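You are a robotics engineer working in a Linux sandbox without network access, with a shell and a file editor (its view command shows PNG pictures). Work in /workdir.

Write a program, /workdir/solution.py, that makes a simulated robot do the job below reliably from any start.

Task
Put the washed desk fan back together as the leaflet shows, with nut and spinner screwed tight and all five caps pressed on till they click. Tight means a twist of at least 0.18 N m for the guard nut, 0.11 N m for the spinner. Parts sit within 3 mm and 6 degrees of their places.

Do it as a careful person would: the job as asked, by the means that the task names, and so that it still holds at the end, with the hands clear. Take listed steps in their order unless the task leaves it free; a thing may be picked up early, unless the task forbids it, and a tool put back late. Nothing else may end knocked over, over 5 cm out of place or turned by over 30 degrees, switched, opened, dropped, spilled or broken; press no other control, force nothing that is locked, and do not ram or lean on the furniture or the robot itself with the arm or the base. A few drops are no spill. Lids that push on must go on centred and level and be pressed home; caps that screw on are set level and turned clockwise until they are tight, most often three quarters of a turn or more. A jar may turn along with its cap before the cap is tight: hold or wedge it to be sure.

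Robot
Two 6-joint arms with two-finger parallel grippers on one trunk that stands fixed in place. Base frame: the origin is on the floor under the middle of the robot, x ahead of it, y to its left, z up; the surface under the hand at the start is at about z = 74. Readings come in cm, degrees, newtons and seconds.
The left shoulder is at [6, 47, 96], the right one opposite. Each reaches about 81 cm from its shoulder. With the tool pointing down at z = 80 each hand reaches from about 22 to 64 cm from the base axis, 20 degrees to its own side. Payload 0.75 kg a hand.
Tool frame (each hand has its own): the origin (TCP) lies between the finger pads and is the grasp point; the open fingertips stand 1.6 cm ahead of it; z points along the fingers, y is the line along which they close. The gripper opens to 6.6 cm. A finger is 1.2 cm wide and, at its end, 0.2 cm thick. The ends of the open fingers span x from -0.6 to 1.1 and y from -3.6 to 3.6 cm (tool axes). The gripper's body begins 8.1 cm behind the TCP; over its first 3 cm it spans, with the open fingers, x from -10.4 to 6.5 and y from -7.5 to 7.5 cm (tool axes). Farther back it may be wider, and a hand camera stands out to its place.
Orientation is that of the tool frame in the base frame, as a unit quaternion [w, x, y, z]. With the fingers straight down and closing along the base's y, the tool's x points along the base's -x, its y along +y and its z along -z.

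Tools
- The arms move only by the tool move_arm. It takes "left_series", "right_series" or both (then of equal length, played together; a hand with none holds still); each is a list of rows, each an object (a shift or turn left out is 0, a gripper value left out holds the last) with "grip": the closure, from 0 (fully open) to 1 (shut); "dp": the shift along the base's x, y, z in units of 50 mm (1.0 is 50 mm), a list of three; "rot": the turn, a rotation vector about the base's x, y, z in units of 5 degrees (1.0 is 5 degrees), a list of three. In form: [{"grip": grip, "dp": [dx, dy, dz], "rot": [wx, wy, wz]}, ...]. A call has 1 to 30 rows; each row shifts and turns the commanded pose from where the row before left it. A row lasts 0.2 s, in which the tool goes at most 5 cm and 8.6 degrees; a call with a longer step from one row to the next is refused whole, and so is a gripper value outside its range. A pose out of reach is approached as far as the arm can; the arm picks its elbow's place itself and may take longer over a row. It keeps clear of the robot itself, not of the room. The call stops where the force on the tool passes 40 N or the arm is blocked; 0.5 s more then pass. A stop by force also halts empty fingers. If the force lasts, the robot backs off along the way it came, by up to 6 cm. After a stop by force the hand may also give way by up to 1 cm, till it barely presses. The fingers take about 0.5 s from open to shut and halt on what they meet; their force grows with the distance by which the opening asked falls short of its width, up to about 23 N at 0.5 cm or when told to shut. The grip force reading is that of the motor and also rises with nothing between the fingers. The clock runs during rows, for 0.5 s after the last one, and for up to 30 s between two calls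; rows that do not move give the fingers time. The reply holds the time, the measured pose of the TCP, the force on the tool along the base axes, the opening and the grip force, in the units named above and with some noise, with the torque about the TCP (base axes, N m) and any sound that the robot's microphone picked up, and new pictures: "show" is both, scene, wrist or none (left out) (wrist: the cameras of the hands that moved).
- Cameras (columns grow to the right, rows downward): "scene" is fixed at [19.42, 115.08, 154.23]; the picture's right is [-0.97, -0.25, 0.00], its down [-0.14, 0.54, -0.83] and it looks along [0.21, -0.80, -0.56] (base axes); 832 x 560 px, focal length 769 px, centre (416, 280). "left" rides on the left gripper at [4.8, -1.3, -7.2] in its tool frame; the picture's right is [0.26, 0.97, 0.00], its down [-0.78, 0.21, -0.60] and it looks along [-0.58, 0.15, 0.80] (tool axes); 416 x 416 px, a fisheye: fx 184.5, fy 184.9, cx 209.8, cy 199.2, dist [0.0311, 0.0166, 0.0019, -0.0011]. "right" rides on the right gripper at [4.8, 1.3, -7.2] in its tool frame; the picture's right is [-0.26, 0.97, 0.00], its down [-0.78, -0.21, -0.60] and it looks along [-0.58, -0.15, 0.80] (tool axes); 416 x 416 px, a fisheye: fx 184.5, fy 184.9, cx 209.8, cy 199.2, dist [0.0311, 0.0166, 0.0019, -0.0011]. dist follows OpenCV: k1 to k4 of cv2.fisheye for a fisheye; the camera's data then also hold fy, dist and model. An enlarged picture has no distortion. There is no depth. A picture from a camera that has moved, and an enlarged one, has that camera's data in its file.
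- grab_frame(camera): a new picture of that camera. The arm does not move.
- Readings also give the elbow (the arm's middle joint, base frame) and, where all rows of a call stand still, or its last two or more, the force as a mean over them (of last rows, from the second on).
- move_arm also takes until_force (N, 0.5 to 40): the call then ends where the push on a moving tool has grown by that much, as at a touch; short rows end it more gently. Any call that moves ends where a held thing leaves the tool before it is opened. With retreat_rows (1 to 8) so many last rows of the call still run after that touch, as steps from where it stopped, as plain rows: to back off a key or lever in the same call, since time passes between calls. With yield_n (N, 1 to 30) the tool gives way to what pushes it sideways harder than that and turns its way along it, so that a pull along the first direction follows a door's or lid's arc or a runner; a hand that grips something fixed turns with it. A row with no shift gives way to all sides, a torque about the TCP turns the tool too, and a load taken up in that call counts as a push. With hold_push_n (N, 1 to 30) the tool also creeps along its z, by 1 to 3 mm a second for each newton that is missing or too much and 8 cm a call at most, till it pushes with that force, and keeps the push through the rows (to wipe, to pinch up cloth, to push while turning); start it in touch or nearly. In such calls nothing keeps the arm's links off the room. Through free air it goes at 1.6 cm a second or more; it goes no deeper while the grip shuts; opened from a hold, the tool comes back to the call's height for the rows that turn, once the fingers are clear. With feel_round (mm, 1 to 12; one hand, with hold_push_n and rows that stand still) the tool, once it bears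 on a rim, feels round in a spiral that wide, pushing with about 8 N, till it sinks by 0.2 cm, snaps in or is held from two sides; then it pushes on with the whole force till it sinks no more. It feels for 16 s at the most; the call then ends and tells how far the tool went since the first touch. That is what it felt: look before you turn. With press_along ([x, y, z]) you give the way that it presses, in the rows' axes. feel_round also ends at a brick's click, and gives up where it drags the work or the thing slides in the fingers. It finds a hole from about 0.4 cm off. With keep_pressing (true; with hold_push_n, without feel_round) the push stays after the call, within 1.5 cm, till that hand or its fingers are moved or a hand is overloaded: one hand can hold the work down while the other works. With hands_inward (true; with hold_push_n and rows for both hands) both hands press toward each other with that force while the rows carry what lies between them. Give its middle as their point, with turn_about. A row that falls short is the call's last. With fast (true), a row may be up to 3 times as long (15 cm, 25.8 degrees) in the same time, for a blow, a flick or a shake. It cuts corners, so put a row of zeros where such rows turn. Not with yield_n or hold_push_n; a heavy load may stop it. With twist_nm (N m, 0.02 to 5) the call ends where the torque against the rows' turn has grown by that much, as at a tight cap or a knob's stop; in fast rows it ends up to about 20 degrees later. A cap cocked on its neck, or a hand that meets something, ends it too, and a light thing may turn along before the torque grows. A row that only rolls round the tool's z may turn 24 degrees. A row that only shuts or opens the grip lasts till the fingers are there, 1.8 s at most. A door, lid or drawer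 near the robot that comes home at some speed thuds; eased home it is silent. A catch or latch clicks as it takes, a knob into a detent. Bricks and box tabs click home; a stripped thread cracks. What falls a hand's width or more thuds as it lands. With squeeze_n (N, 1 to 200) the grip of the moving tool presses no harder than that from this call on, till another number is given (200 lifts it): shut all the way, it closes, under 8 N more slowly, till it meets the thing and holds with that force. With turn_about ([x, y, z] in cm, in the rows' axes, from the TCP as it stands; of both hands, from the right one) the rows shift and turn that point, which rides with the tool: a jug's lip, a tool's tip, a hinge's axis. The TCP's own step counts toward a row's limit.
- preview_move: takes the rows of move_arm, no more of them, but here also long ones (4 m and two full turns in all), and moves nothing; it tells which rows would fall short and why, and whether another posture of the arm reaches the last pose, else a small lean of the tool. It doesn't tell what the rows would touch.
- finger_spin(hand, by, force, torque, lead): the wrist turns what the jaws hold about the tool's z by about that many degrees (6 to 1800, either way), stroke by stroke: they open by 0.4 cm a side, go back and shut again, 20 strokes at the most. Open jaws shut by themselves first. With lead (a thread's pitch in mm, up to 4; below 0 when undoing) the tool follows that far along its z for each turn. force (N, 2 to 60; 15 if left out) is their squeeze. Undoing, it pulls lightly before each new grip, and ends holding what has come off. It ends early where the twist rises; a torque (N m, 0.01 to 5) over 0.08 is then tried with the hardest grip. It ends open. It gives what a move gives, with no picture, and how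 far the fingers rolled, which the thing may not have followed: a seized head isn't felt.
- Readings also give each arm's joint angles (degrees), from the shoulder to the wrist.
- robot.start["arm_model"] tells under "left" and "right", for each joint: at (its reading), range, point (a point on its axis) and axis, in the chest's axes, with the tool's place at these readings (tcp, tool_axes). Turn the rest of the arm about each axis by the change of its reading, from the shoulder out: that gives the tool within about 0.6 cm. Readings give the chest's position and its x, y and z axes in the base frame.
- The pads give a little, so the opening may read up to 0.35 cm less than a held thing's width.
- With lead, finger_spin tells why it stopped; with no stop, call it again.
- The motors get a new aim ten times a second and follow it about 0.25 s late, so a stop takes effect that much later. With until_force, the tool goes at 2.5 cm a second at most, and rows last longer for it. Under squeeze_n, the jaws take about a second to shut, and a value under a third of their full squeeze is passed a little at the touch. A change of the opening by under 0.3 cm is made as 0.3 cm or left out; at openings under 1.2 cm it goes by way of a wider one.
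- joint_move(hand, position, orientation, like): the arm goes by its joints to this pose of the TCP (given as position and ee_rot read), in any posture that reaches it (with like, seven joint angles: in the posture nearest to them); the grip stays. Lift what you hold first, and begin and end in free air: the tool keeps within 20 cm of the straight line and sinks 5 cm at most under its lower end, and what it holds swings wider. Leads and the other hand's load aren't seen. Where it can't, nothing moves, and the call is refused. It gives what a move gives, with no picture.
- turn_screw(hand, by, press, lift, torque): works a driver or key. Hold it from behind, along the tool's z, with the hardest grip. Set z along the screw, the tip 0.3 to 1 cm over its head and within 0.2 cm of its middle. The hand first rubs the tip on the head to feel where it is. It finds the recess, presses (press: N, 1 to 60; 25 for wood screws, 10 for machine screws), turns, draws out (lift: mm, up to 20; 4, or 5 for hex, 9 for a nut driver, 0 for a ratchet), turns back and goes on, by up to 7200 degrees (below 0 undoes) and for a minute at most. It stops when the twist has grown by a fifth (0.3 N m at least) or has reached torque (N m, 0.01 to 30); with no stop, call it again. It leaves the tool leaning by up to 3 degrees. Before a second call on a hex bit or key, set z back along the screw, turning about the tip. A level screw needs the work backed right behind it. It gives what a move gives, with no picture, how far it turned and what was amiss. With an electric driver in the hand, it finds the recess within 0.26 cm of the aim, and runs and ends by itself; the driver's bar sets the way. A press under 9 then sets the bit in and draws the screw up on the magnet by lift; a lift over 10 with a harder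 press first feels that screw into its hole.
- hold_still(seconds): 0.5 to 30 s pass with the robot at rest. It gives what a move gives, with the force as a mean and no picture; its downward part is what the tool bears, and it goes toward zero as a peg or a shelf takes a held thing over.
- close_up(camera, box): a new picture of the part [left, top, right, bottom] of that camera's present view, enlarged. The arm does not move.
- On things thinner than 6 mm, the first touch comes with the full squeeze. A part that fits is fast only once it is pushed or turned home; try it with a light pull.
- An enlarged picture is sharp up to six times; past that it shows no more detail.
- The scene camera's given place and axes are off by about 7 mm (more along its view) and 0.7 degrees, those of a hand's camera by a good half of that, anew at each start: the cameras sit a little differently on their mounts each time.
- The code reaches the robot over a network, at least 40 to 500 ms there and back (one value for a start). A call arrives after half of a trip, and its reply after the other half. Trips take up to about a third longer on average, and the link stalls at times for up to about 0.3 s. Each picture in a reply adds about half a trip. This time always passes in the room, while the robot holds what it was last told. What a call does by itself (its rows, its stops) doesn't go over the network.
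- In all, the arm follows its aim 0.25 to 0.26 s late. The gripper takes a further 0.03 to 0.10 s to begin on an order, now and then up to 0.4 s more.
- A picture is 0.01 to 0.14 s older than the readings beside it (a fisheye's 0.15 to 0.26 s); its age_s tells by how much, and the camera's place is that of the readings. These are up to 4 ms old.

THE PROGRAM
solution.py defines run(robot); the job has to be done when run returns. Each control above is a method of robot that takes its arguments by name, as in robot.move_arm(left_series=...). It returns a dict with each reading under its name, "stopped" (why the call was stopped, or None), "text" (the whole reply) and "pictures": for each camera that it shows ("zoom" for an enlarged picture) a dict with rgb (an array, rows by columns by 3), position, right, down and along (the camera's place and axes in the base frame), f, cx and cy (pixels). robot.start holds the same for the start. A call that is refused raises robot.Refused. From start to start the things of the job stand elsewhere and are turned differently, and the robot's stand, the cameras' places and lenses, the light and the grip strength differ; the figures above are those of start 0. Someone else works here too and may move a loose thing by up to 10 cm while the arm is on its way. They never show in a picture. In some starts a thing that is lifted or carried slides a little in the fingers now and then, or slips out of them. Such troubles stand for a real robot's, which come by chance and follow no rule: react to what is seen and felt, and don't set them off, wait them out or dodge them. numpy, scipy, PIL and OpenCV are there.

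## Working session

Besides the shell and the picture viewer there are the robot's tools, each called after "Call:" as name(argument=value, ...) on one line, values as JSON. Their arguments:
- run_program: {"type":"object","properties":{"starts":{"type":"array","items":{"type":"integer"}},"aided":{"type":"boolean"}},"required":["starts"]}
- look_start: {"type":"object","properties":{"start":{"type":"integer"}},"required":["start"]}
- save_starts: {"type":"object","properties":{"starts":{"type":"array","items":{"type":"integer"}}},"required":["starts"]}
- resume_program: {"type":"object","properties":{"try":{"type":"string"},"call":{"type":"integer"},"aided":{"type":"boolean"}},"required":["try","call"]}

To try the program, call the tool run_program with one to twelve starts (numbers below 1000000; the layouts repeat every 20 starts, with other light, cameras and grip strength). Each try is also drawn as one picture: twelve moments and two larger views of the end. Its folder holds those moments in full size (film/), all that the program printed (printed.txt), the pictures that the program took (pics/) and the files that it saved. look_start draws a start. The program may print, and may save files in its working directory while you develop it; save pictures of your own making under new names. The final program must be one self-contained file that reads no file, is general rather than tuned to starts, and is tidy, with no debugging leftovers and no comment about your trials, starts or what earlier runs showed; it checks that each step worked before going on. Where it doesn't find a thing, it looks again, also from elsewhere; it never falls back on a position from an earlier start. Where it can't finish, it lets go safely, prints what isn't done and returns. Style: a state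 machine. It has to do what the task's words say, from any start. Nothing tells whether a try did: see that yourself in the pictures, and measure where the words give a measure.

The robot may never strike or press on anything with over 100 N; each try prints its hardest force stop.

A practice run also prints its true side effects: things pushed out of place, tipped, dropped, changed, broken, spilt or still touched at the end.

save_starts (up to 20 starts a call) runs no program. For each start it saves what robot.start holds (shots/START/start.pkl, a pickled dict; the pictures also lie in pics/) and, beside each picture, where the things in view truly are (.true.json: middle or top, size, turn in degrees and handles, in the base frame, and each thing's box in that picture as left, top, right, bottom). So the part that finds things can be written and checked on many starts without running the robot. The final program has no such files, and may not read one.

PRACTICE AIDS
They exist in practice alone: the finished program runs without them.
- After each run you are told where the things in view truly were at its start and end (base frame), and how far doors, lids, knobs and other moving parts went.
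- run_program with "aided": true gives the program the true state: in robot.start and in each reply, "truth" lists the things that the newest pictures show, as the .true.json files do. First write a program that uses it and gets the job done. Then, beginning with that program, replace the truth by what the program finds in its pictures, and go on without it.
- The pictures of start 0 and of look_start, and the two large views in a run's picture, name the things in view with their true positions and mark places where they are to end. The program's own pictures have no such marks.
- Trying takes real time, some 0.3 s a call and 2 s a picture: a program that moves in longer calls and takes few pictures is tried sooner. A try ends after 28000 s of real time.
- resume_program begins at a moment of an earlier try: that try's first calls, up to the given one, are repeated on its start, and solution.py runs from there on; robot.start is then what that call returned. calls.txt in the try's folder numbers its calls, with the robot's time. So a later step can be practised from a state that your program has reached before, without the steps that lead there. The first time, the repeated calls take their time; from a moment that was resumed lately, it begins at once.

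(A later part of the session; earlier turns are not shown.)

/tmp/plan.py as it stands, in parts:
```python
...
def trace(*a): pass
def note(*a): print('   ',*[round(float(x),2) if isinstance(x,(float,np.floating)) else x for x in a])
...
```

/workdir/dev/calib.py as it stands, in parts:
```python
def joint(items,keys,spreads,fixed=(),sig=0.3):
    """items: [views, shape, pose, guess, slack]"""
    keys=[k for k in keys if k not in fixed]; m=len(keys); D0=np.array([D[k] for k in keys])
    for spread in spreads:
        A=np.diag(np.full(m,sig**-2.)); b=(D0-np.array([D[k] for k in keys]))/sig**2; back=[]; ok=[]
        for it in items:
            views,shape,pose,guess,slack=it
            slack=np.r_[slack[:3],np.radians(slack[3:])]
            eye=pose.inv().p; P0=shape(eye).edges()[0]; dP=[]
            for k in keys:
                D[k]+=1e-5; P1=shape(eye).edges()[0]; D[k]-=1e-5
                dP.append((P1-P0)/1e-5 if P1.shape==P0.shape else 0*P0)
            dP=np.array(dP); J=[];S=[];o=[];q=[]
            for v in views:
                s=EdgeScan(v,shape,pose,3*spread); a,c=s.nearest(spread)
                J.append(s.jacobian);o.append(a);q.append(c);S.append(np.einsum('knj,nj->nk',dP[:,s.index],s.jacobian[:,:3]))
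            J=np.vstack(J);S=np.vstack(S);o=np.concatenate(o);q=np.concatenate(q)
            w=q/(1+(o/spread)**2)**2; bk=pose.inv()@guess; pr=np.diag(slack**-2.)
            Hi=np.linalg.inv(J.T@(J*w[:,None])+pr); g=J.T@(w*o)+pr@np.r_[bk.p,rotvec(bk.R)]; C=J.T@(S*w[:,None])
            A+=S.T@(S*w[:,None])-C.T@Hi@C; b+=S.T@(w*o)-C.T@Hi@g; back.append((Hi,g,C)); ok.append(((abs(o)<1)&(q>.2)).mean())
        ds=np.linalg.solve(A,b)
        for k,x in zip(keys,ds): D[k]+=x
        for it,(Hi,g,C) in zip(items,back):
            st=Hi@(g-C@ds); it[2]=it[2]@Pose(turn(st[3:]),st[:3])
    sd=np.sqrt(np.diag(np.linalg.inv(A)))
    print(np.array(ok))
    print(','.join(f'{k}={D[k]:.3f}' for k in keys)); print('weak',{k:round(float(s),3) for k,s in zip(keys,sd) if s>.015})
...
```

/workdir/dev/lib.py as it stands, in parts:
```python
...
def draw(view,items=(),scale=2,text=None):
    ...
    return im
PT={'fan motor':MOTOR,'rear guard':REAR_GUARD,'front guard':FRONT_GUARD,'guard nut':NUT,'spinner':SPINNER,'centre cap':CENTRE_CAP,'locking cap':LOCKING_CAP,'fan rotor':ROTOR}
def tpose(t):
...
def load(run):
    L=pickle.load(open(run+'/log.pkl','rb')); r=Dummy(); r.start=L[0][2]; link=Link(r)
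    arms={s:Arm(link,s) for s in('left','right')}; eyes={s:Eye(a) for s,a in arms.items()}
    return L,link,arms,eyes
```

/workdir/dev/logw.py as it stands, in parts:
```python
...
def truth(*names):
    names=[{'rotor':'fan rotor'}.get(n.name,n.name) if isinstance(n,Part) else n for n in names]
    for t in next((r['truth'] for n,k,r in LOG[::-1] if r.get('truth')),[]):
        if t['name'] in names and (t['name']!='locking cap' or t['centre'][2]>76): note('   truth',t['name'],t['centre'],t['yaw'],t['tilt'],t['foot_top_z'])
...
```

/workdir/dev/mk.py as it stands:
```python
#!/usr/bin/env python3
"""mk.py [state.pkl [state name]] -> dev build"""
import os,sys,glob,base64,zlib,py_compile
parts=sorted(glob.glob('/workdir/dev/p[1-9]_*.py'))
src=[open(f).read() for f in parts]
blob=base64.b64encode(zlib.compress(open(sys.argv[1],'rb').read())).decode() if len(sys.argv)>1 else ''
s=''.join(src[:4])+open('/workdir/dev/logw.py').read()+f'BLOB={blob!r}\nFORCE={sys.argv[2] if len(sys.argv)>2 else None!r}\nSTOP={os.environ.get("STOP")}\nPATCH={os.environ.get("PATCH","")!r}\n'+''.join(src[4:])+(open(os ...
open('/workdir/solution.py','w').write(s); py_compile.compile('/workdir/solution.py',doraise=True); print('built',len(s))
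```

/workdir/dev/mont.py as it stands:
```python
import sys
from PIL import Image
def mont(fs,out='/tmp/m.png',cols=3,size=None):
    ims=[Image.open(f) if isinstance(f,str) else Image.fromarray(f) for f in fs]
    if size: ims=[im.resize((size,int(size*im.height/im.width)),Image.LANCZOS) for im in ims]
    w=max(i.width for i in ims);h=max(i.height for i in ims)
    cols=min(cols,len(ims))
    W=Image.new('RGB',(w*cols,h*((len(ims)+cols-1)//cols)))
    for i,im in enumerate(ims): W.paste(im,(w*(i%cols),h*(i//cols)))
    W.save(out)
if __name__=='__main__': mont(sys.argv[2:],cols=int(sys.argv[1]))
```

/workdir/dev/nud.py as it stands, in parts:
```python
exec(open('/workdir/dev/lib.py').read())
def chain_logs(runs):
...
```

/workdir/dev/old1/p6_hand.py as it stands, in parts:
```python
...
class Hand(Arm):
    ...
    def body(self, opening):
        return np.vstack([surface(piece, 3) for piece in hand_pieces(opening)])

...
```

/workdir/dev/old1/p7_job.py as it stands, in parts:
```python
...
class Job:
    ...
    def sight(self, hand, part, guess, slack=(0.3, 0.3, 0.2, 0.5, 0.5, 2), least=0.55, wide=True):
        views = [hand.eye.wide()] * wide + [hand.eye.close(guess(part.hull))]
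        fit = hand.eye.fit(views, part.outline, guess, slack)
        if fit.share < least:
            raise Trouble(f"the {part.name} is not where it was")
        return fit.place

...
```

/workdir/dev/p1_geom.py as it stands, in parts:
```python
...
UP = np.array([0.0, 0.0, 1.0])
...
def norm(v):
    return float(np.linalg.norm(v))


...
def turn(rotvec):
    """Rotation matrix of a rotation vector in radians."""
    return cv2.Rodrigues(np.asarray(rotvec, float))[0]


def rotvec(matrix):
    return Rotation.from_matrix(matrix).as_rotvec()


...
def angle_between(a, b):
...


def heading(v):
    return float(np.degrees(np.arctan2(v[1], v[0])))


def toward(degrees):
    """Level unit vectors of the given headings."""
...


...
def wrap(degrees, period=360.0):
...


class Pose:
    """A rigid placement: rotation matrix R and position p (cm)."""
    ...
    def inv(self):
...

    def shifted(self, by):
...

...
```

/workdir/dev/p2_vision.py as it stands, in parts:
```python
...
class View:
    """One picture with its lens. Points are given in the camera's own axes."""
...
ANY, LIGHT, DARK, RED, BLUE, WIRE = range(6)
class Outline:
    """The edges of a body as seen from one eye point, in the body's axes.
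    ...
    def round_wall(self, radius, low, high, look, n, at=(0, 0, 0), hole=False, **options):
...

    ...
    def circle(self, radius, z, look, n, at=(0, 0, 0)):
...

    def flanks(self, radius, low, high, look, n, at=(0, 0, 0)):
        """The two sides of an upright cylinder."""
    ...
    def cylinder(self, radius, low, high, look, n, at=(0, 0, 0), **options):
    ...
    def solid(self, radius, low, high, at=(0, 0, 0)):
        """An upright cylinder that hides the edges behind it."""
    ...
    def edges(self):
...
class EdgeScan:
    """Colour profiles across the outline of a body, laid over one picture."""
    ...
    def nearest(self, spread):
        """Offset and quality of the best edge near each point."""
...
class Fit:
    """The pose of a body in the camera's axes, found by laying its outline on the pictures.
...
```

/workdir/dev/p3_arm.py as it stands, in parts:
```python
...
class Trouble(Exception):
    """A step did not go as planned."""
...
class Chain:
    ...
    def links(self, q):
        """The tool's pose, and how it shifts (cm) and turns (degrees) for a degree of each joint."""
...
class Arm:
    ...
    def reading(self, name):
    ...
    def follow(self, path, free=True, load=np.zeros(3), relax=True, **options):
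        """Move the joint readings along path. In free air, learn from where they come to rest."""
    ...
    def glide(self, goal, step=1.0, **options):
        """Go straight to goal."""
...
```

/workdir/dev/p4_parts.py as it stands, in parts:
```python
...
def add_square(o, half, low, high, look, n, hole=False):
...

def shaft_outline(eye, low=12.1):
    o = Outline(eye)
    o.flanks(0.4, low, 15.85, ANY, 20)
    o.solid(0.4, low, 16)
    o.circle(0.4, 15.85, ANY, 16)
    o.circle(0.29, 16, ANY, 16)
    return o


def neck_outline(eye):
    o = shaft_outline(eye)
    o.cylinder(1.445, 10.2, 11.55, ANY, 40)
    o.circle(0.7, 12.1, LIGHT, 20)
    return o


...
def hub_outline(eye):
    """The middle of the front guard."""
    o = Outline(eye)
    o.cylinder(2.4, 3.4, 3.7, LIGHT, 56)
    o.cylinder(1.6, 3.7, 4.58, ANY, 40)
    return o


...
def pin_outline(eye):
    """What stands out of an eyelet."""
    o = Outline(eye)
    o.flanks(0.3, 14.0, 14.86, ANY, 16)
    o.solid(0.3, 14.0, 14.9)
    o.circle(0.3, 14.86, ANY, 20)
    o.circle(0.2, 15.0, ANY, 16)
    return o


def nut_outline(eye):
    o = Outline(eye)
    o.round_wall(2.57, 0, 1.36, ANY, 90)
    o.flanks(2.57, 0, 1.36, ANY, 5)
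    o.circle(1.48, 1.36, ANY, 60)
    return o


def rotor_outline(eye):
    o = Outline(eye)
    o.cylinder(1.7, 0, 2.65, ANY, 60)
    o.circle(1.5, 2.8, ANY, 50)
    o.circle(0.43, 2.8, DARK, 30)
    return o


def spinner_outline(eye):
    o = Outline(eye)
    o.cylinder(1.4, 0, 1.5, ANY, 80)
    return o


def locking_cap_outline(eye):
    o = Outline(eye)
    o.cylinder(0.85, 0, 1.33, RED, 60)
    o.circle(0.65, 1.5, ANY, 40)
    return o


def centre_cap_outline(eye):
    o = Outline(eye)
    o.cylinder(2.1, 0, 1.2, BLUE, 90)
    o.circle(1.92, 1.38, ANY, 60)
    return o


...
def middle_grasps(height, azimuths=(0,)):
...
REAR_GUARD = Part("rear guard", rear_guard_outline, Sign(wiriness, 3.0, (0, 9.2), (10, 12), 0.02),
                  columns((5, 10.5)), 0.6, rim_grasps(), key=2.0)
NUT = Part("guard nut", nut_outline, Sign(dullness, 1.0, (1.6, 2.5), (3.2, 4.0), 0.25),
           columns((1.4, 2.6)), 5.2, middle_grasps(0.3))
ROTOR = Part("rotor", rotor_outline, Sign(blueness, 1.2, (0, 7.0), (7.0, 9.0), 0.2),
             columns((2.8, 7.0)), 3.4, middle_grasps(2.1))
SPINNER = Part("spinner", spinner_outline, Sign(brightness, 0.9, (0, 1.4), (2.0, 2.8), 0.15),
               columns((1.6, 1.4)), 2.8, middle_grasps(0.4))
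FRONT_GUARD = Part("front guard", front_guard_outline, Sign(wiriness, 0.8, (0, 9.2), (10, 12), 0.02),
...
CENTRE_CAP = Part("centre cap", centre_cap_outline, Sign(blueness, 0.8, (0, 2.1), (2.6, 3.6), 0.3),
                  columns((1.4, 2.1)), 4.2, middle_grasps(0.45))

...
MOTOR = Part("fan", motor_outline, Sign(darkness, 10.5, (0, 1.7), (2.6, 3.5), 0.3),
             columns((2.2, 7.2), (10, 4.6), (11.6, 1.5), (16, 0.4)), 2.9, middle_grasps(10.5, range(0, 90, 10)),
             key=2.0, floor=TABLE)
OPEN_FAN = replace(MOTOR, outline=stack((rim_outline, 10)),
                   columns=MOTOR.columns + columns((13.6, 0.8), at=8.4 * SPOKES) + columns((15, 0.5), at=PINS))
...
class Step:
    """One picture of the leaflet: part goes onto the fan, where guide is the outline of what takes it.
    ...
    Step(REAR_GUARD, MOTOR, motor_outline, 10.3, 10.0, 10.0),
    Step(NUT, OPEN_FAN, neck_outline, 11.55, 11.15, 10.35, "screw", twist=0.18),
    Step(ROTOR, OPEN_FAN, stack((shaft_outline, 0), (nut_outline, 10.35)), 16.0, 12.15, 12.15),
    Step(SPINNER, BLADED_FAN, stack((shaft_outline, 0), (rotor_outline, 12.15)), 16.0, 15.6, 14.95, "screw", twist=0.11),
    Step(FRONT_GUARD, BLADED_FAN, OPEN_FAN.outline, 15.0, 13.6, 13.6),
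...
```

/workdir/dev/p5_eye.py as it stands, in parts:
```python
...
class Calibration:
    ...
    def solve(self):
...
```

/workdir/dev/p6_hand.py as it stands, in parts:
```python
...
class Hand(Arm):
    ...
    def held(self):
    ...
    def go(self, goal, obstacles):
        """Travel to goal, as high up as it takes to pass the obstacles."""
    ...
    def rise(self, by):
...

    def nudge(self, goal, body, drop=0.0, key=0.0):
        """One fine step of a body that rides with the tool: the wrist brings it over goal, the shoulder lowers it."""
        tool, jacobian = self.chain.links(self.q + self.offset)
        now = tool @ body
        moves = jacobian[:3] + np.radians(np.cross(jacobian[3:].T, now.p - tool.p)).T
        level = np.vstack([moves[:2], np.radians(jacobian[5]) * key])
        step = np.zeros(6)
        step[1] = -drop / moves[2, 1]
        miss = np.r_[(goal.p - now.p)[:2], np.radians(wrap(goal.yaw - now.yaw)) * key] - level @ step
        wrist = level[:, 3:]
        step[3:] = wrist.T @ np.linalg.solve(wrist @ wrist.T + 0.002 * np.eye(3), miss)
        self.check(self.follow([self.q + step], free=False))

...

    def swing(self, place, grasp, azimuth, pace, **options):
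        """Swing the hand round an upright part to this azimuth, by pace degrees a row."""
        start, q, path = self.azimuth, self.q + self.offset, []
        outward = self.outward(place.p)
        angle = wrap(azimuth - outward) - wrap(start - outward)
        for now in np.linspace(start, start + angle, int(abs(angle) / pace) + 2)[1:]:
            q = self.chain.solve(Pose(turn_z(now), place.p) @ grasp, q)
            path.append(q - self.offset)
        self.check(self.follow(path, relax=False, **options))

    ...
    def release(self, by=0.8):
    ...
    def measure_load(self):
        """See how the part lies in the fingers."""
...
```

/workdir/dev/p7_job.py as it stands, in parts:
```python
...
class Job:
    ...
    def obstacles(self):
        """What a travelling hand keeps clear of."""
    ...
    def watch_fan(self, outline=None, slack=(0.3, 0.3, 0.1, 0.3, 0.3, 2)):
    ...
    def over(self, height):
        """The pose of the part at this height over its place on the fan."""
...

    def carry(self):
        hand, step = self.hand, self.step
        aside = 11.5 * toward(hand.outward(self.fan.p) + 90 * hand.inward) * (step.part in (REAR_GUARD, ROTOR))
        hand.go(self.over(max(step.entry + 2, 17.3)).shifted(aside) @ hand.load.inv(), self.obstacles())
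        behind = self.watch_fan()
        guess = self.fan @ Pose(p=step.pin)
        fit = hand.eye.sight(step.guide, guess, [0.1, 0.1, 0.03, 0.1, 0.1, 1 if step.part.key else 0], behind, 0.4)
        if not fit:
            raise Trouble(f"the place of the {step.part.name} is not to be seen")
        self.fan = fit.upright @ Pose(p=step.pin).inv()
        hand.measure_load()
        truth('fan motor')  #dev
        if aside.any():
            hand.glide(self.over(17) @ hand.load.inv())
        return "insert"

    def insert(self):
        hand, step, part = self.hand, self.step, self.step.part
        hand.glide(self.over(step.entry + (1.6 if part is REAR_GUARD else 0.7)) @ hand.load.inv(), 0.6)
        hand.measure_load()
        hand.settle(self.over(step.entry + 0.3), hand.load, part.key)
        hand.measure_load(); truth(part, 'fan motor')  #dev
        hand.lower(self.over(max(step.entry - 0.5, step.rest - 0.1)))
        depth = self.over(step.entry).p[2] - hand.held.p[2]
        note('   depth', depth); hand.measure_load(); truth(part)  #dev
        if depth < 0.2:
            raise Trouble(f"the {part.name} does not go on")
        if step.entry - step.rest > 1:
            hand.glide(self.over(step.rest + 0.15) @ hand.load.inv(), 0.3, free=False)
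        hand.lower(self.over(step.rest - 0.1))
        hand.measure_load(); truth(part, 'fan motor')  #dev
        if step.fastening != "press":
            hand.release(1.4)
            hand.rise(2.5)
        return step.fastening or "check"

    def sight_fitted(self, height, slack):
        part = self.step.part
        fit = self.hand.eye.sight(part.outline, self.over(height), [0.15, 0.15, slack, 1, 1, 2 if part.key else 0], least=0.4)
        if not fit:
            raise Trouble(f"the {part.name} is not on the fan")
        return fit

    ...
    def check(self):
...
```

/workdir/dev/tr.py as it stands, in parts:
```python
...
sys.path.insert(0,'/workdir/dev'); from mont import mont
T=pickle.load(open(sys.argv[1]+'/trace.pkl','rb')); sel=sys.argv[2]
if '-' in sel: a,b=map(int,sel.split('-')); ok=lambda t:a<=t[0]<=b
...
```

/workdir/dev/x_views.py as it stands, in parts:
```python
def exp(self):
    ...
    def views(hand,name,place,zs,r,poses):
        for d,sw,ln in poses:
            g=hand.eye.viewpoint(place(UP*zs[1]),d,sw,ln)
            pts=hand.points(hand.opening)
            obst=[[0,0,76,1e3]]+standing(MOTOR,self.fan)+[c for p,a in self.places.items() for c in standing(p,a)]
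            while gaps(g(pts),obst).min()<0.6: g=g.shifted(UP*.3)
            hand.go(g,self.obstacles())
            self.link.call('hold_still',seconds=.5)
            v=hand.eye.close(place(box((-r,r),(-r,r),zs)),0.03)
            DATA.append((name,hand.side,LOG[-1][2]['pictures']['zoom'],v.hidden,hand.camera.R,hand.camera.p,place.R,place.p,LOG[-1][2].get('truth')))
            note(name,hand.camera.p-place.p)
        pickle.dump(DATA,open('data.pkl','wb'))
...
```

View /tmp/m.png

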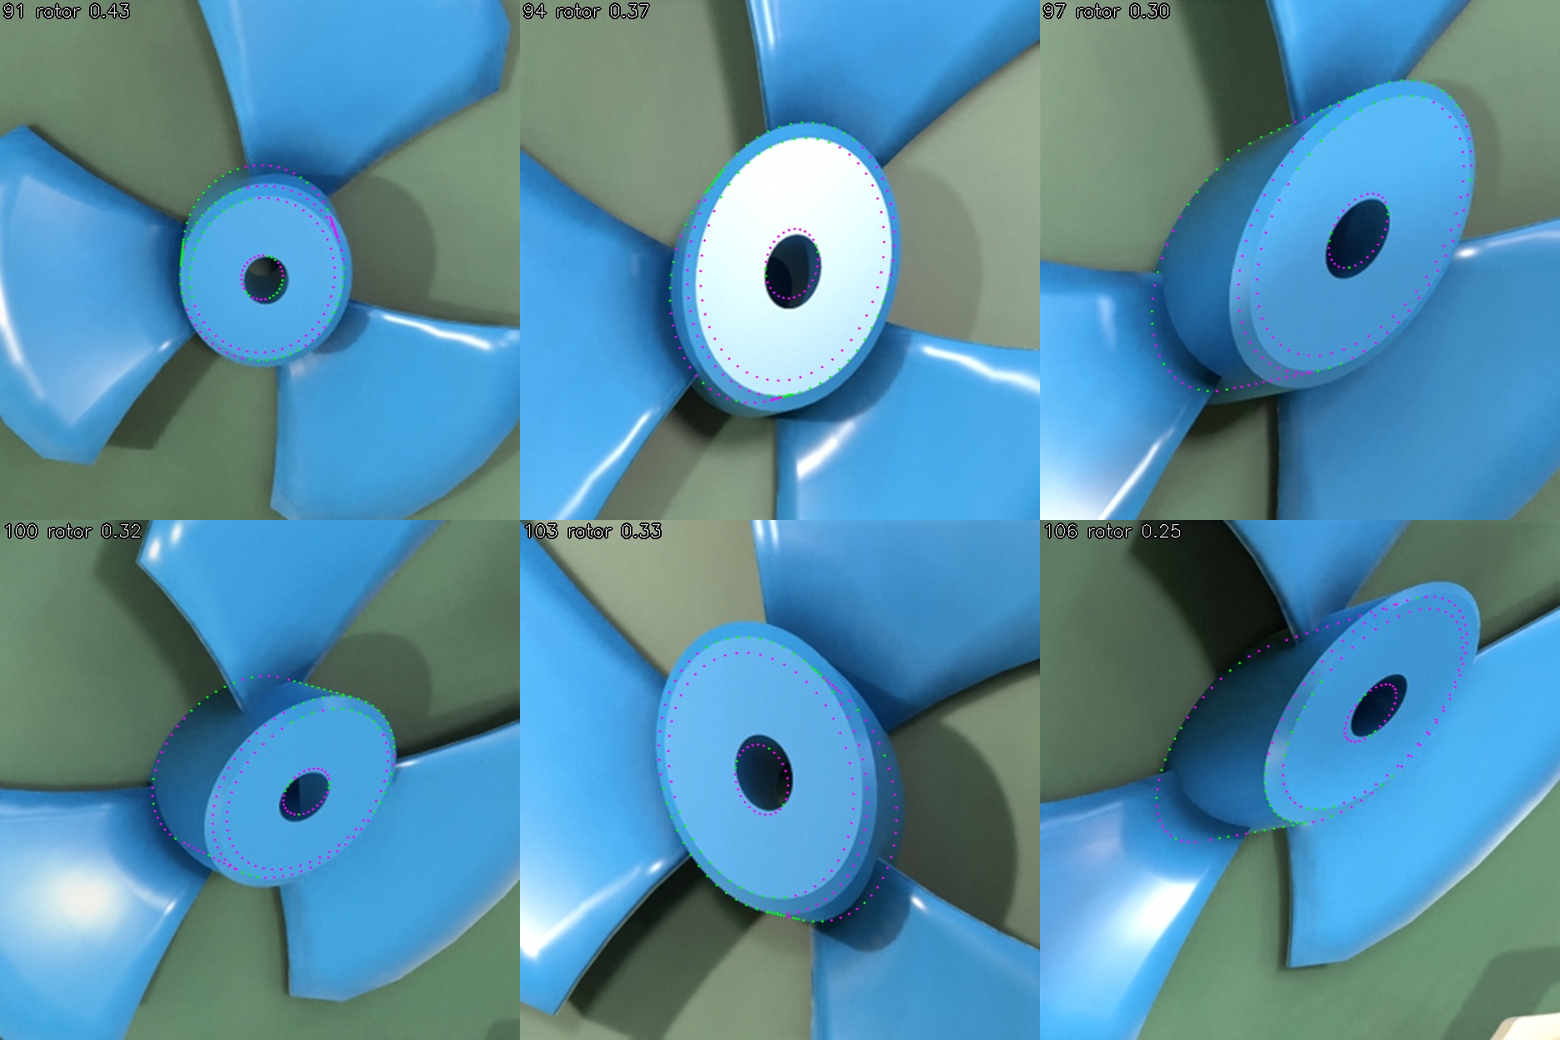

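```bash
cd /workdir/dev && cat > dims.py <<'E'
exec(open('/workdir/dev/lib.py').read())
run='/workdir/runs/016_start25'
D=pickle.load(open(run+'/data.pkl','rb'))
L=pickle.load(open(run+'/log.pkl','rb')); T=pickle.load(open(run+'/trace.pkl','rb'))
for t in {t[0]:t for t in T if t[1]=='rotor'}.values():
    cam=Pose(t[7],t[8])@Pose(t[4],t[5]).inv(); pic=L[t[0]-54][2]['pictures']['zoom']
    D.append(('rotor','left',pic,None,cam.R,cam.p,np.eye(3),np.array([40.93,29.75,74.4]),None))
del L
def shape(name,d):
    def f(eye):
        o=Outline(eye)
        if name=='guard nut':
            o.cylinder(d['r'],0,d['h'],ANY,90); o.circle(d['b'],d['h'],ANY,60)
        if name=='rotor':
            o.cylinder(d['r'],0,d['h'],ANY,60); o.circle(d['r2'],d['h2'],ANY,50); o.circle(d['b'],d['h2'],DARK,30)
        if name=='spinner': o.cylinder(d['r'],0,d['h'],ANY,80)
        if name in('locking cap','centre cap'):
            o.cylinder(d['r'],0,d['h'],RED if name[0]=='l' else BLUE,80); o.circle(d['r2'],d['h2'],ANY,50)
        if name=='hub':
            o.cylinder(d['R'],3.4,3.7,LIGHT,56); o.cylinder(d['r'],3.7,d['h'],ANY,40); o.circle(d['r2'],d['h2'],ANY,40)
        if name=='pin':
            o.cylinder(d['r'],3.6,d['h'],ANY,30); o.circle(d['r2'],d['h2'],ANY,20)
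        if name=='neck':
            o.flanks(d['rs'],d['hc'],15,ANY,20); o.solid(d['rs'],12,15.8); o.circle(d['rt'],d['ht'],ANY,20); o.circle(d['rt2'],d['ht2'],ANY,20)
            o.cylinder(d['r'],10.25,d['h'],ANY,40); o.circle(d['r2'],d['h2'],ANY,40); o.cylinder(d['rc'],d['h2'],d['hc'],ANY,30); o.circle(d['R'],d['H'],ANY,60)
            add_square(o,d['s'],10.0,d['hs'],DARK,16)
        return o
    return f
INIT={'guard nut':dict(r=2.58,h=1.38,b=1.49),'rotor':dict(r=1.8,h=2.6,r2=1.6,h2=2.8,b=.45),'spinner':dict(r=1.39,h=1.6),'locking cap':dict(r=.85,h=1.3,r2=.65,h2=1.5),
'centre cap':dict(r=2.1,h=1.2,r2=1.9,h2=1.38),'hub':dict(R=2.4,r=1.6,h=4.55,r2=1.45,h2=4.7),'pin':dict(r=.3,h=4.85,r2=.15,h2=5),
'neck':dict(rs=.4,rt=.39,ht=15.85,rt2=.25,ht2=16,r=1.445,h=11.45,r2=1.28,h2=11.6,rc=.7,hc=12.15,R=3.59,H=9.87,s=1.69,hs=10.2)}
ims=[]
for name,d in INIT.items():
    rows=[x for x in D if x[0]==name or (name=='neck' and x[0]=='tip')]
    keys=list(d); d0=dict(d); m=len(keys); n=len(rows)
    place=Pose(rows[0][6],rows[0][7]); p0=place.p.copy()
    if name=='neck': place.p[2]=73.9
    views=[]
    for x in rows:
        v=View(x[2]); 
        if x[3] is not None: v.hidden=x[3]
        views.append(v)
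    cams=[Pose(x[4],x[5]) for x in rows]
    poses=[Fit([v],shape(name,d),c.inv()@place,[.07,.07,.02,.1,.1,1 if name=='neck' else 0]).pose for v,c in zip(views,cams)]
    for spread in (6,4,3,3,2,2,2,1.5,1.5,1.5,1.5):
        N=m+3+6*n; A=np.zeros((N,N)); b=np.zeros(N)
        A[range(m),range(m)]+=1/.1**2; b[:m]+=[(d0[k]-d[k])/.1**2 for k in keys]
        for i,(v,c,pose) in enumerate(zip(views,cams,poses)):
            eye=pose.inv().p; E=shape(name,d)(eye).edges(); dP=[]
            for k in keys:
                P1=shape(name,{**d,k:d[k]+1e-6})(eye).edges()[0]; dP.append((P1-E[0])/1e-6 if P1.shape==E[0].shape else 0*E[0])
            s=EdgeScan(v,E,pose,3*spread); o,q=s.nearest(spread); w=q/(1+(o/spread)**2)**2
            J=np.zeros((len(o),N)); J[:,:m]=np.einsum('knj,nj->nk',np.array(dP)[:,s.index],s.jacobian[:,:3]); a=m+3+6*i; J[:,a:a+6]=s.jacobian
            A+=J.T@(J*w[:,None]); b+=J.T@(w*o)
            e=place.inv()@c@pose; r=np.r_[e.p,rotvec(e.R)]; J=np.zeros((6,N)); J[:,a:a+6]=np.eye(6); J[:3,m:m+3]=-np.eye(3)
            w=np.r_[[.03]*3,np.radians([.12,.12,2 if name=='neck' else .01])]**-2.
            A+=J.T@(J*w[:,None]); b-=J.T@(w*r)
        x=np.linalg.solve(A,b)
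        for k,v in zip(keys,x): d[k]+=v
        place=place@Pose(p=x[m:m+3])
        poses=[p@Pose(turn(s[3:]),s[:3]) for p,s in zip(poses,x[m+3:].reshape(-1,6))]
    sd=np.sqrt(np.diag(np.linalg.inv(A)))
    print(name,' '.join(f'{k}={d[k]:.3f}({s:.3f})' for k,s in zip(keys,sd)),'at',place.p)
    mid=UP*(13 if name=='neck' else 0)
    print('   res',*[(c@p)(mid)-place(mid) for c,p in zip(cams,poses)])
    ims.append(draw(views[2],[(shape(name,d),poses[2])],text=name))
    if name=='neck': ims.append(draw(views[5],[(shape(name,d),poses[5])],text=name))
mont(ims,cols=3,size=520)
E
OMP_NUM_THREADS=1 python3 dims.py
```

```text
guard nut r=2.604(0.005) h=1.361(0.010) b=1.514(0.003) at [42.85 16.88 74.37]
   res [-0.02 -0.01 -0.  ] [0.01 0.04 0.01] [-0.03  0.02 -0.  ] [0.03 0.01 0.01] [-0.01 -0.04 -0.03] [ 0.02 -0.03  0.01]
rotor r=1.796(0.002) h=2.574(0.011) r2=1.596(0.002) h2=2.777(0.011) b=0.460(0.002) at [40.91 29.83 74.52]
   res [-0.03  0.02 -0.02] [ 0.02 -0.06  0.01] [ 0.03 -0.01  0.01] [-0.02  0.05 -0.  ] [ 0.01 -0.03 -0.01] [-0.01  0.01  0.02]
spinner r=1.410(0.003) h=1.193(0.005) at [ 42.05 -18.85  74.35]
   res [ 0.01  0.01 -0.01] [ 0.02 -0.01 -0.  ] [ 0.01 -0.02  0.01] [-0.02 -0.01  0.  ] [-0.02  0.03 -0.01] [-0.    0.    0.01]
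locking cap r=0.854(0.002) h=1.301(0.005) r2=0.651(0.002) h2=1.505(0.005) at [ 42.13 -26.84  74.36]
   res [-0.01  0.02  0.01] [ 0.04 -0.07  0.02] [ 0.02 -0.   -0.  ] [-0.04 -0.   -0.01] [-0.01  0.05 -0.  ] [-0.   -0.   -0.02]
centre cap r=2.104(0.004) h=1.151(0.005) r2=1.902(0.004) h2=1.354(0.006) at [ 35.57 -19.92  74.35]
   res [0. 0. 0.] [ 0.03 -0.02  0.03] [-0.   -0.02 -0.  ] [-0.02 -0.01  0.  ] [-0.03  0.04 -0.01] [ 0.01  0.01 -0.02]
hub R=2.401(0.005) r=1.600(0.003) h=4.579(0.004) r2=1.478(0.003) h2=4.700(0.005) at [ 56.12 -25.18  74.39]
   res [ 0.01 -0.02 -0.01] [ 0.   -0.03  0.  ] [ 0.02 -0.    0.01] [-0.01 -0.01  0.  ] [-0.02  0.05  0.  ] [-0.    0.01 -0.01]
pin r=0.303(0.001) h=4.870(0.006) r2=0.161(0.001) h2=5.015(0.007) at [51.02 30.17 74.39]
   res [ 0. -0. -0.] [0.02 0.01 0.01] [-0.02  0.01 -0.  ] [ 0.02 -0.    0.  ] [-0.03 -0.01 -0.02] [ 0.01 -0.01  0.  ]
neck rs=0.406(0.002) rt=0.402(0.003) ht=15.775(0.018) rt2=0.301(0.002) ht2=15.989(0.018) r=1.462(0.005) h=11.501(0.009) r2=1.307(0.005) h2=11.749(0.008) rc=0.708(0.003) hc=12.055(0.009) R=3.573(0.011) H=9.856(0.008) s=1.716(0.006) hs=10.013(0.007) at [47.7   0.95 73.89]
   res [-0.   -0.03 -0.02] [-0.03 -0.   -0.  ] [-0.03  0.02 -0.02] [ 0.   -0.01  0.02] [-0.   -0.01  0.02] [-0.02 -0.    0.  ] [-0.   -0.01 -0.  ]
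```

View /tmp/m.png

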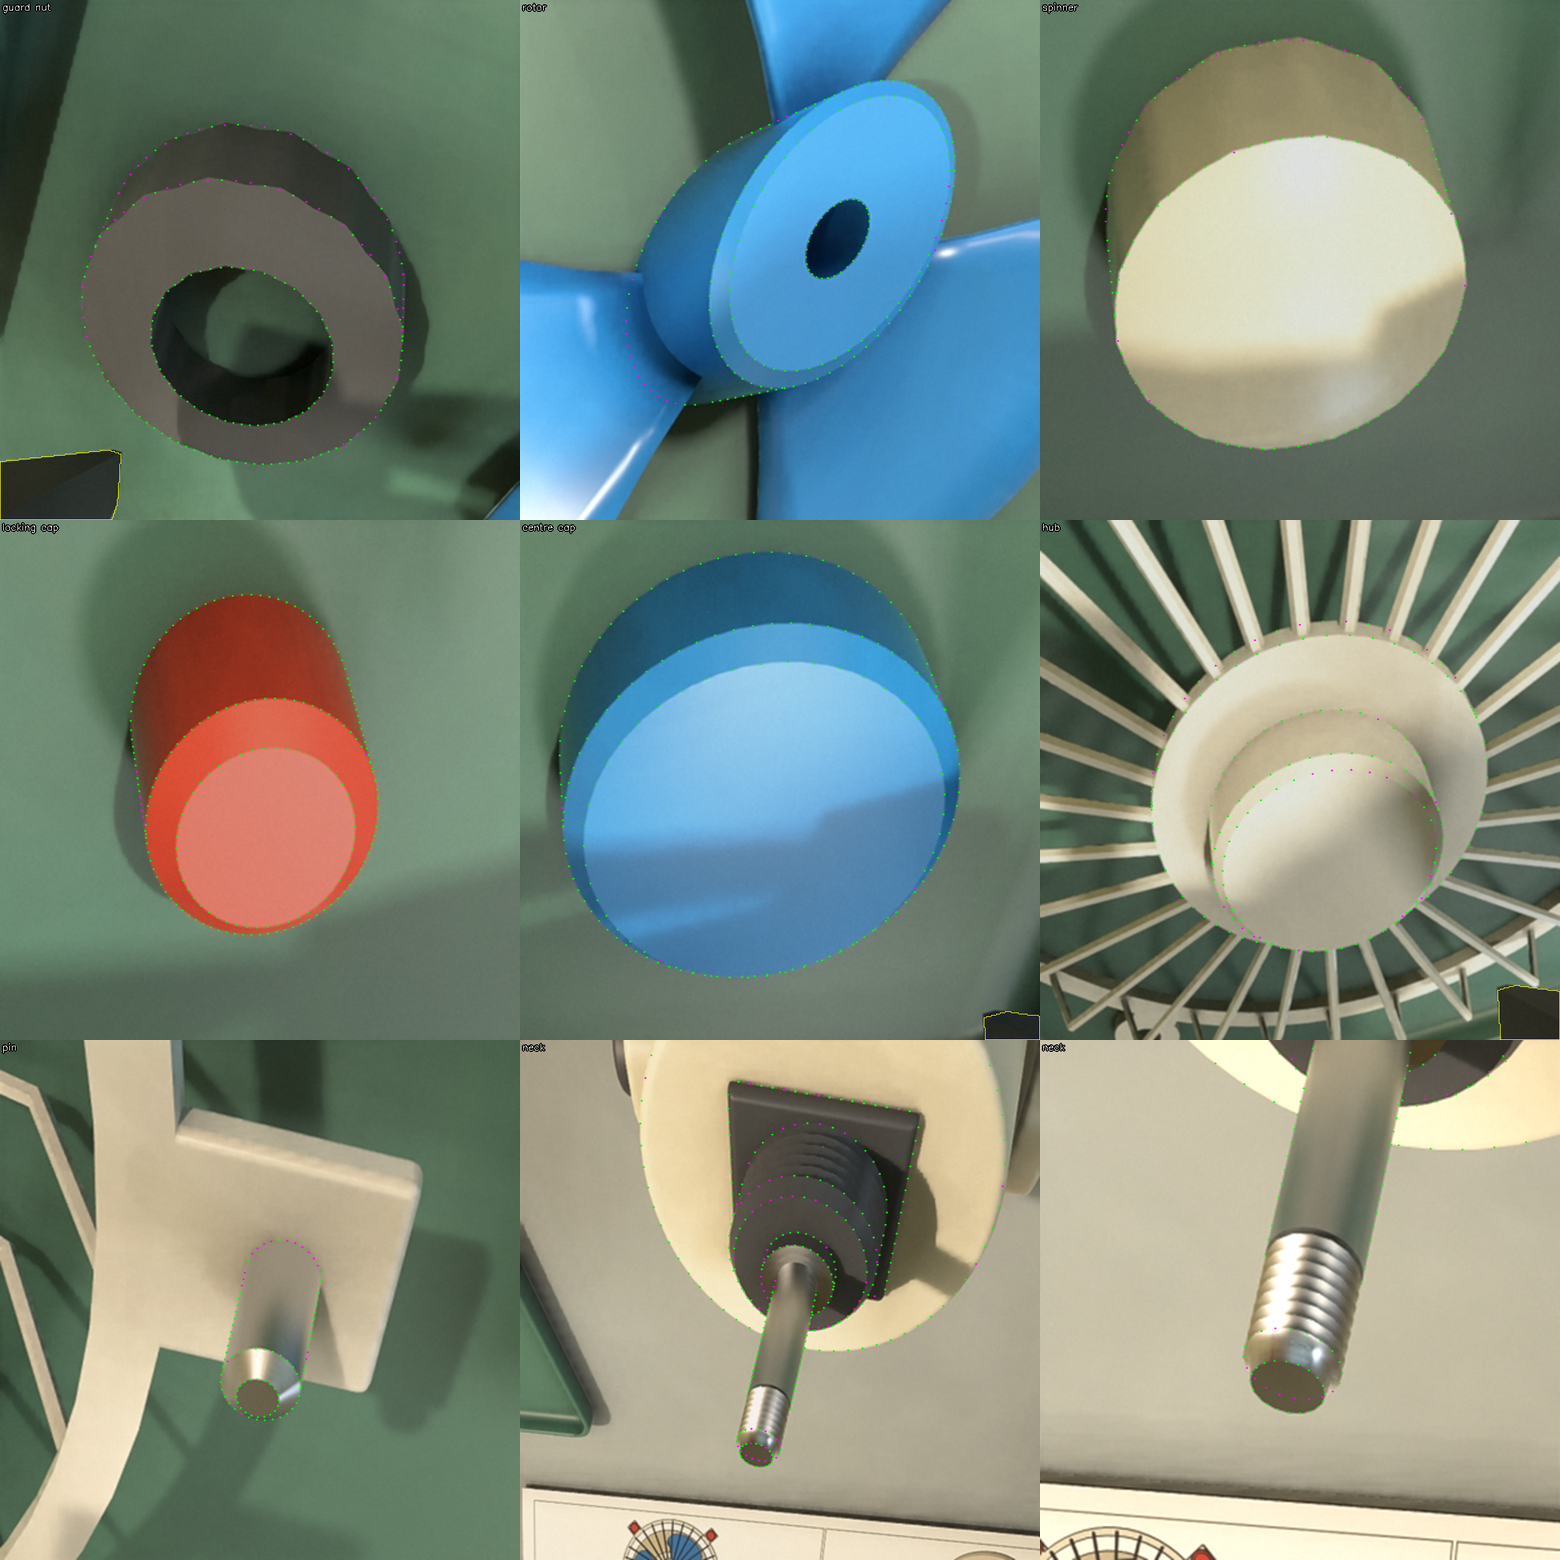

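```bash
cd /workdir/dev && python3 - <<'E'
import re
def sub(f,a,b):
    s=open(f).read(); assert s.count(a)==1,(f,a,s.count(a)); open(f,'w').write(s.replace(a,b))
f='p4_parts.py'
sub(f,'''def shaft_outline(eye, low=12.1):
    o = Outline(eye)
    o.flanks(0.4, low, 15.85, ANY, 20)
    o.solid(0.4, low, 16)
    o.circle(0.4, 15.85, ANY, 16)
    o.circle(0.29, 16, ANY, 16)
    return o''','''def shaft_outline(eye):
    o = Outline(eye)
    o.cylinder(0.403, 12.05, 15.78, ANY, 20)
    o.circle(0.3, 16, ANY, 16)
    return o''')
sub(f,'''    o.cylinder(1.445, 10.2, 11.55, ANY, 40)
    o.circle(0.7, 12.1, LIGHT, 20)''','''    o.cylinder(1.46, 10.25, 11.5, ANY, 30)
    o.circle(1.305, 11.75, ANY, 30)
    o.cylinder(0.705, 11.75, 12.05, ANY, 24)''')
sub(f,'''    o.cylinder(1.6, 3.7, 4.58, ANY, 40)
''','''    o.cylinder(1.6, 3.7, 4.58, ANY, 40)
    o.circle(1.48, 4.7, ANY, 24)
''')
sub(f,'''    o.flanks(0.3, 14.0, 14.86, ANY, 16)
    o.solid(0.3, 14.0, 14.9)
    o.circle(0.3, 14.86, ANY, 20)
    o.circle(0.2, 15.0, ANY, 16)''','''    o.flanks(0.303, 14.0, 14.86, ANY, 16)
    o.solid(0.303, 14.0, 14.86)
    o.circle(0.303, 14.86, ANY, 24)
    o.circle(0.16, 15.0, ANY, 16)''')
sub(f,'''    o.round_wall(2.57, 0, 1.36, ANY, 90)
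    o.flanks(2.57, 0, 1.36, ANY, 5)
    o.circle(1.48, 1.36, ANY, 60)''','''    o.cylinder(2.604, 0, 1.355, ANY, 90)
    o.circle(1.514, 1.355, ANY, 60)''')
sub(f,'''    o.cylinder(1.7, 0, 2.65, ANY, 60)
    o.circle(1.5, 2.8, ANY, 50)
    o.circle(0.43, 2.8, DARK, 30)''','''    o.cylinder(1.802, 0, 2.6, ANY, 60)
    o.circle(1.601, 2.8, ANY, 50)
    o.circle(0.46, 2.8, DARK, 40)''')
sub(f,'o.cylinder(1.4, 0, 1.5, ANY, 80)','o.cylinder(1.409, 0, 1.2, ANY, 80)')
sub(f,'o.cylinder(0.85, 0, 1.33, RED, 60)\n    o.circle(0.65, 1.5','o.cylinder(0.853, 0, 1.3, RED, 60)\n    o.circle(0.651, 1.5')
sub(f,'o.cylinder(2.1, 0, 1.2, BLUE, 90)\n    o.circle(1.92, 1.38','o.cylinder(2.103, 0, 1.15, BLUE, 90)\n    o.circle(1.901, 1.35')
sub(f,'(11.6, 1.5)','(11.75, 1.5)')
sub(f,'2.8, 7.0)), 3.4,','2.8, 7.0)), 3.6,')
sub(f,'2.8, middle_grasps(0.4))','2.8, middle_grasps(0.3))')
sub(f,'4.2, middle_grasps(0.45))','4.2, middle_grasps(0.35))')
sub(f,'Step(NUT, OPEN_FAN, neck_outline, 11.55,','Step(NUT, OPEN_FAN, neck_outline, 11.75,')
sub(f,'16.0, 12.15, 12.15','16.0, 12.05, 12.05')
sub(f,'(rotor_outline, 12.15)), 16.0, 15.6, 14.95','(rotor_outline, 12.05)), 16.0, 15.5, 14.85')

f='p6_hand.py'
s=open(f).read()
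a=s.index('    def nudge('); b=s.index('    def swing(')
s=s[:a]+'''    def fine_steps(self, body, moves, key):
        """Joint readings for small moves (x, y, z, turn) of a body that rides with the tool.

        The shoulder lifts or lowers it and the wrist does the rest, while friction holds the waist and the elbow.
        """
        tool, jacobian = self.chain.links(self.q + self.offset)
        shifts = jacobian[:3] + np.radians(np.cross(jacobian[3:].T, tool.R @ body.p)).T
        used = np.vstack([shifts, np.radians(jacobian[5]) * key]) * [0, 1, 0, 1, 1, 1]
        wanted = np.multiply(moves, [1, 1, 1, np.radians(key)])
        return self.q + wanted @ np.linalg.solve(used @ used.T + 0.002 * np.eye(4), used)

    def miss(self, goal, body):
        now = self.tool @ body
        return np.r_[goal.p - now.p, wrap(goal.yaw - now.yaw)]

    def settle(self, goal, body=Pose(), key=0.0, within=0.06):
        """Bring a body that rides with the tool exactly to goal, through free air."""
        self.glide((goal @ body.inv()).shifted(UP * 0.03), 0.6)
        for _ in range(4):
            miss = self.miss(goal, body)
            note('      settle', -miss, angle_between((self.tool @ body).axis, goal.axis))  #dev
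            miss[2] *= abs(miss[2]) > 0.12
            if norm(miss[:3]) + abs(miss[3]) * np.radians(key) < within:
                break
            self.check(self.follow(self.fine_steps(body, [0.85 * miss], key)))

    def lower(self, goal, push, stir=0.0):
        """Let the held part down to goal with a push of so many newtons, or stir it round where it is."""
        miss = self.miss(goal, self.load)
        if stir:
            moves = [[*(miss[:2] + stir * way[:2]), 0, miss[3]] for way in [*toward(np.arange(11) * 36.0), np.zeros(3)]]
        else:
            moves = [miss * [0.7, 0.7, share, 0.7] for share in np.linspace(0.2, 1, 5)]
        self.check(self.follow(self.fine_steps(self.load, moves, self.part.key), free=False, load=-push * UP))
        note('      lower', stir, -self.miss(goal, self.load), self.reading('force'))  #dev

'''+s[b:]
open(f,'w').write(s)

f='p7_job.py'
s=open(f).read()
a=s.index('    def carry('); b=s.index('    def sight_fitted(')
s=s[:a]+'''    def carry(self):
        hand, step = self.hand, self.step
        hover = self.over(max(step.entry + 2, 17.3)) @ hand.load.inv()
        ahead = heading(hover.R[:, 1]) - 90
        aside = {REAR_GUARD: 11.5 * toward(ahead + 90 * hand.inward), ROTOR: 9 * toward(ahead + 90 * hand.inward)}
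        hand.go(hover.shifted(aside.get(step.part, 0)), self.obstacles())
        behind = self.watch_fan()
        guess = self.fan @ Pose(p=step.pin)
        fit = hand.eye.sight(step.guide, guess, [0.1, 0.1, 0.03, 0.1, 0.1, 1 if step.part.key else 0], behind, 0.4)
        if not fit:
            raise Trouble(f"the place of the {step.part.name} is not to be seen")
        self.fan = fit.upright @ Pose(p=step.pin).inv()
        hand.measure_load()
        truth('fan motor')  #dev
        if step.part in aside:
            hand.glide(self.over(17) @ hand.load.inv())
        return "insert"

    def insert(self):
        hand, step, part = self.hand, self.step, self.step.part
        hand.glide(self.over(step.entry + (1.9 if part is REAR_GUARD else 1.0)) @ hand.load.inv(), 0.6)
        hand.measure_load()
        hand.settle(self.over(step.entry + 0.3), hand.load, part.key)
        hand.measure_load(); truth(part, 'fan motor')  #dev
        inside = self.over(max(step.entry - 0.5, step.rest))
        for stir in (0, 0.12, 0.22):
            if stir:
                hand.lower(inside, 4, stir)
            hand.lower(inside, 2)
            hand.measure_load()
            truth(part, 'fan motor')  #dev
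            if hand.held.p[2] < inside.p[2] + 0.17:
                break
        else:
            raise Trouble(f"the {part.name} does not go on")
        if step.entry - step.rest > 0.7:
            hand.glide(self.over(step.rest + 0.2) @ hand.load.inv(), 0.3, free=False)
            hand.lower(self.over(step.rest), 2)
            hand.measure_load(); truth(part, 'fan motor')  #dev
        if step.fastening != "press":
            hand.release(1.4)
            hand.rise(2.5)
        return step.fastening or "check"

'''+s[b:]
open(f,'w').write(s)
E
cat > ed.py <<'E'
def sub(f,a,b):
    f='/workdir/dev/'+f; s=open(f).read(); assert s.count(a)==1,(f,a,s.count(a)); open(f,'w').write(s.replace(a,b))
def between(f,a,b,new):
    f='/workdir/dev/'+f; s=open(f).read(); i=s.index(a); j=s.index(b,i) if b else len(s); open(f,'w').write(s[:i]+new+s[j:])
E
cd /workdir && python3 dev/tr.py runs/015_start25 83-96
```

```text
(no output)
```

View /tmp/m.png

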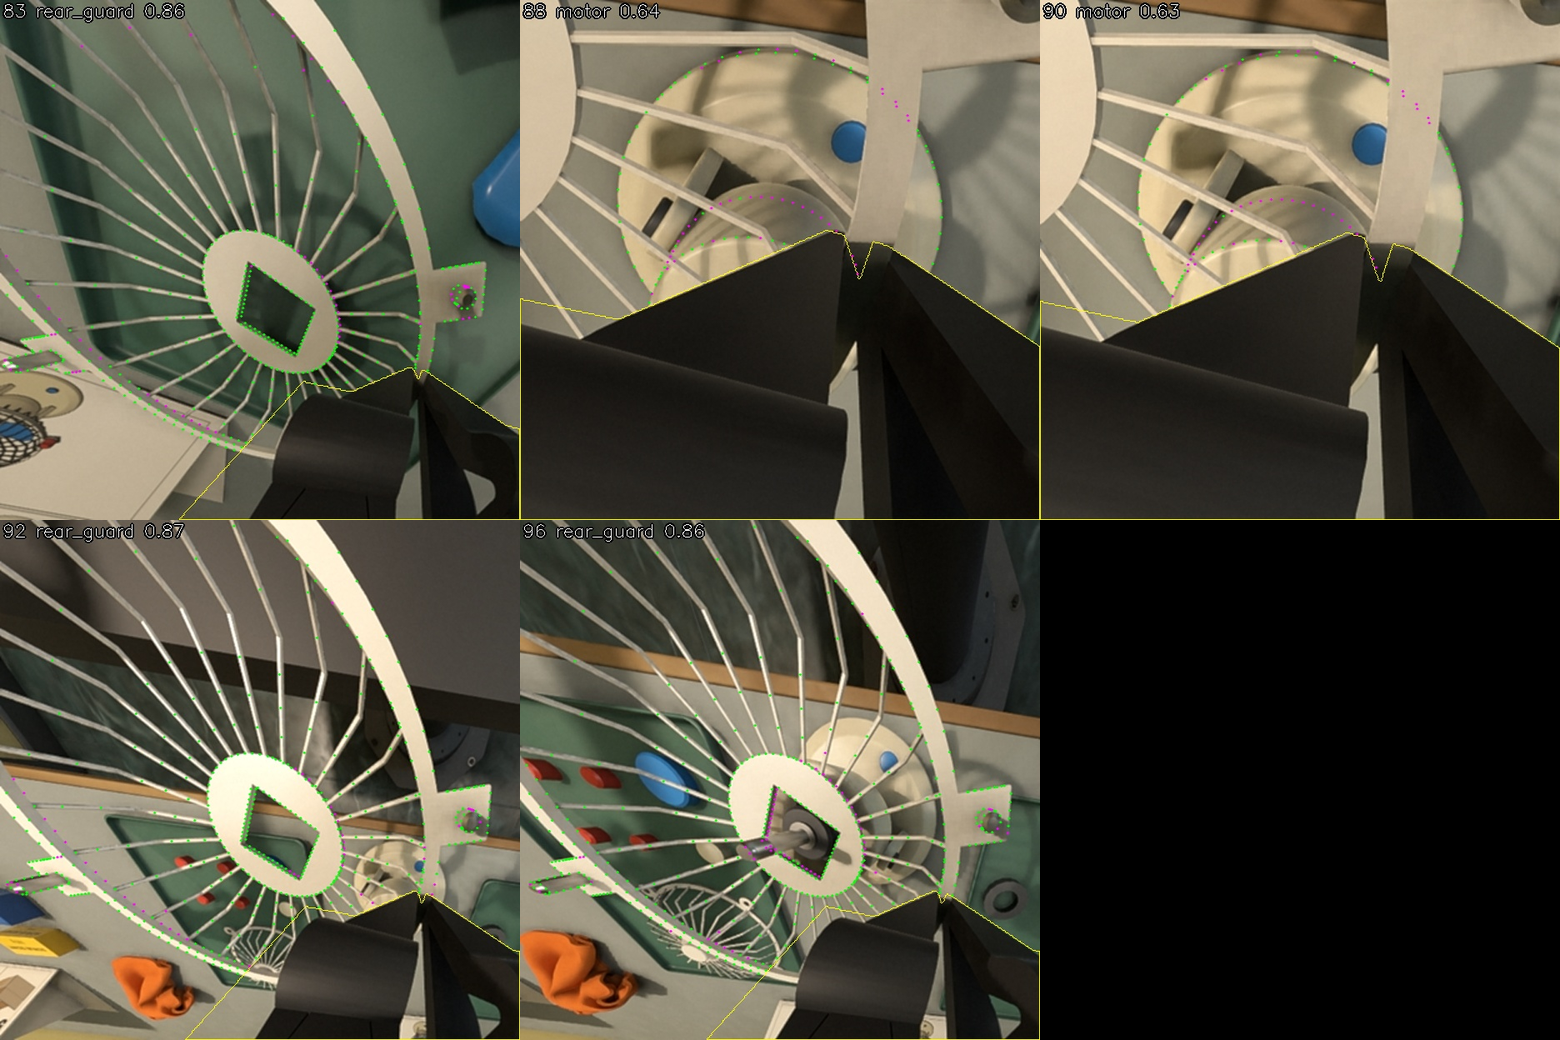

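```bash
cd /workdir/dev && python3 - <<'E'
from ed import *
sub('p7_job.py','aside = {REAR_GUARD: 11.5 * toward(ahead + 90 * hand.inward), ROTOR: 9 * toward(ahead + 90 * hand.inward)}','aside = {REAR_GUARD: 11.5 * toward(ahead - 80), ROTOR: 11.5 * toward(ahead - 80 * hand.inward)}')
E
./mk.py ../runs/015_start25/state_133_carry.pkl
```

```text
built 77750
```

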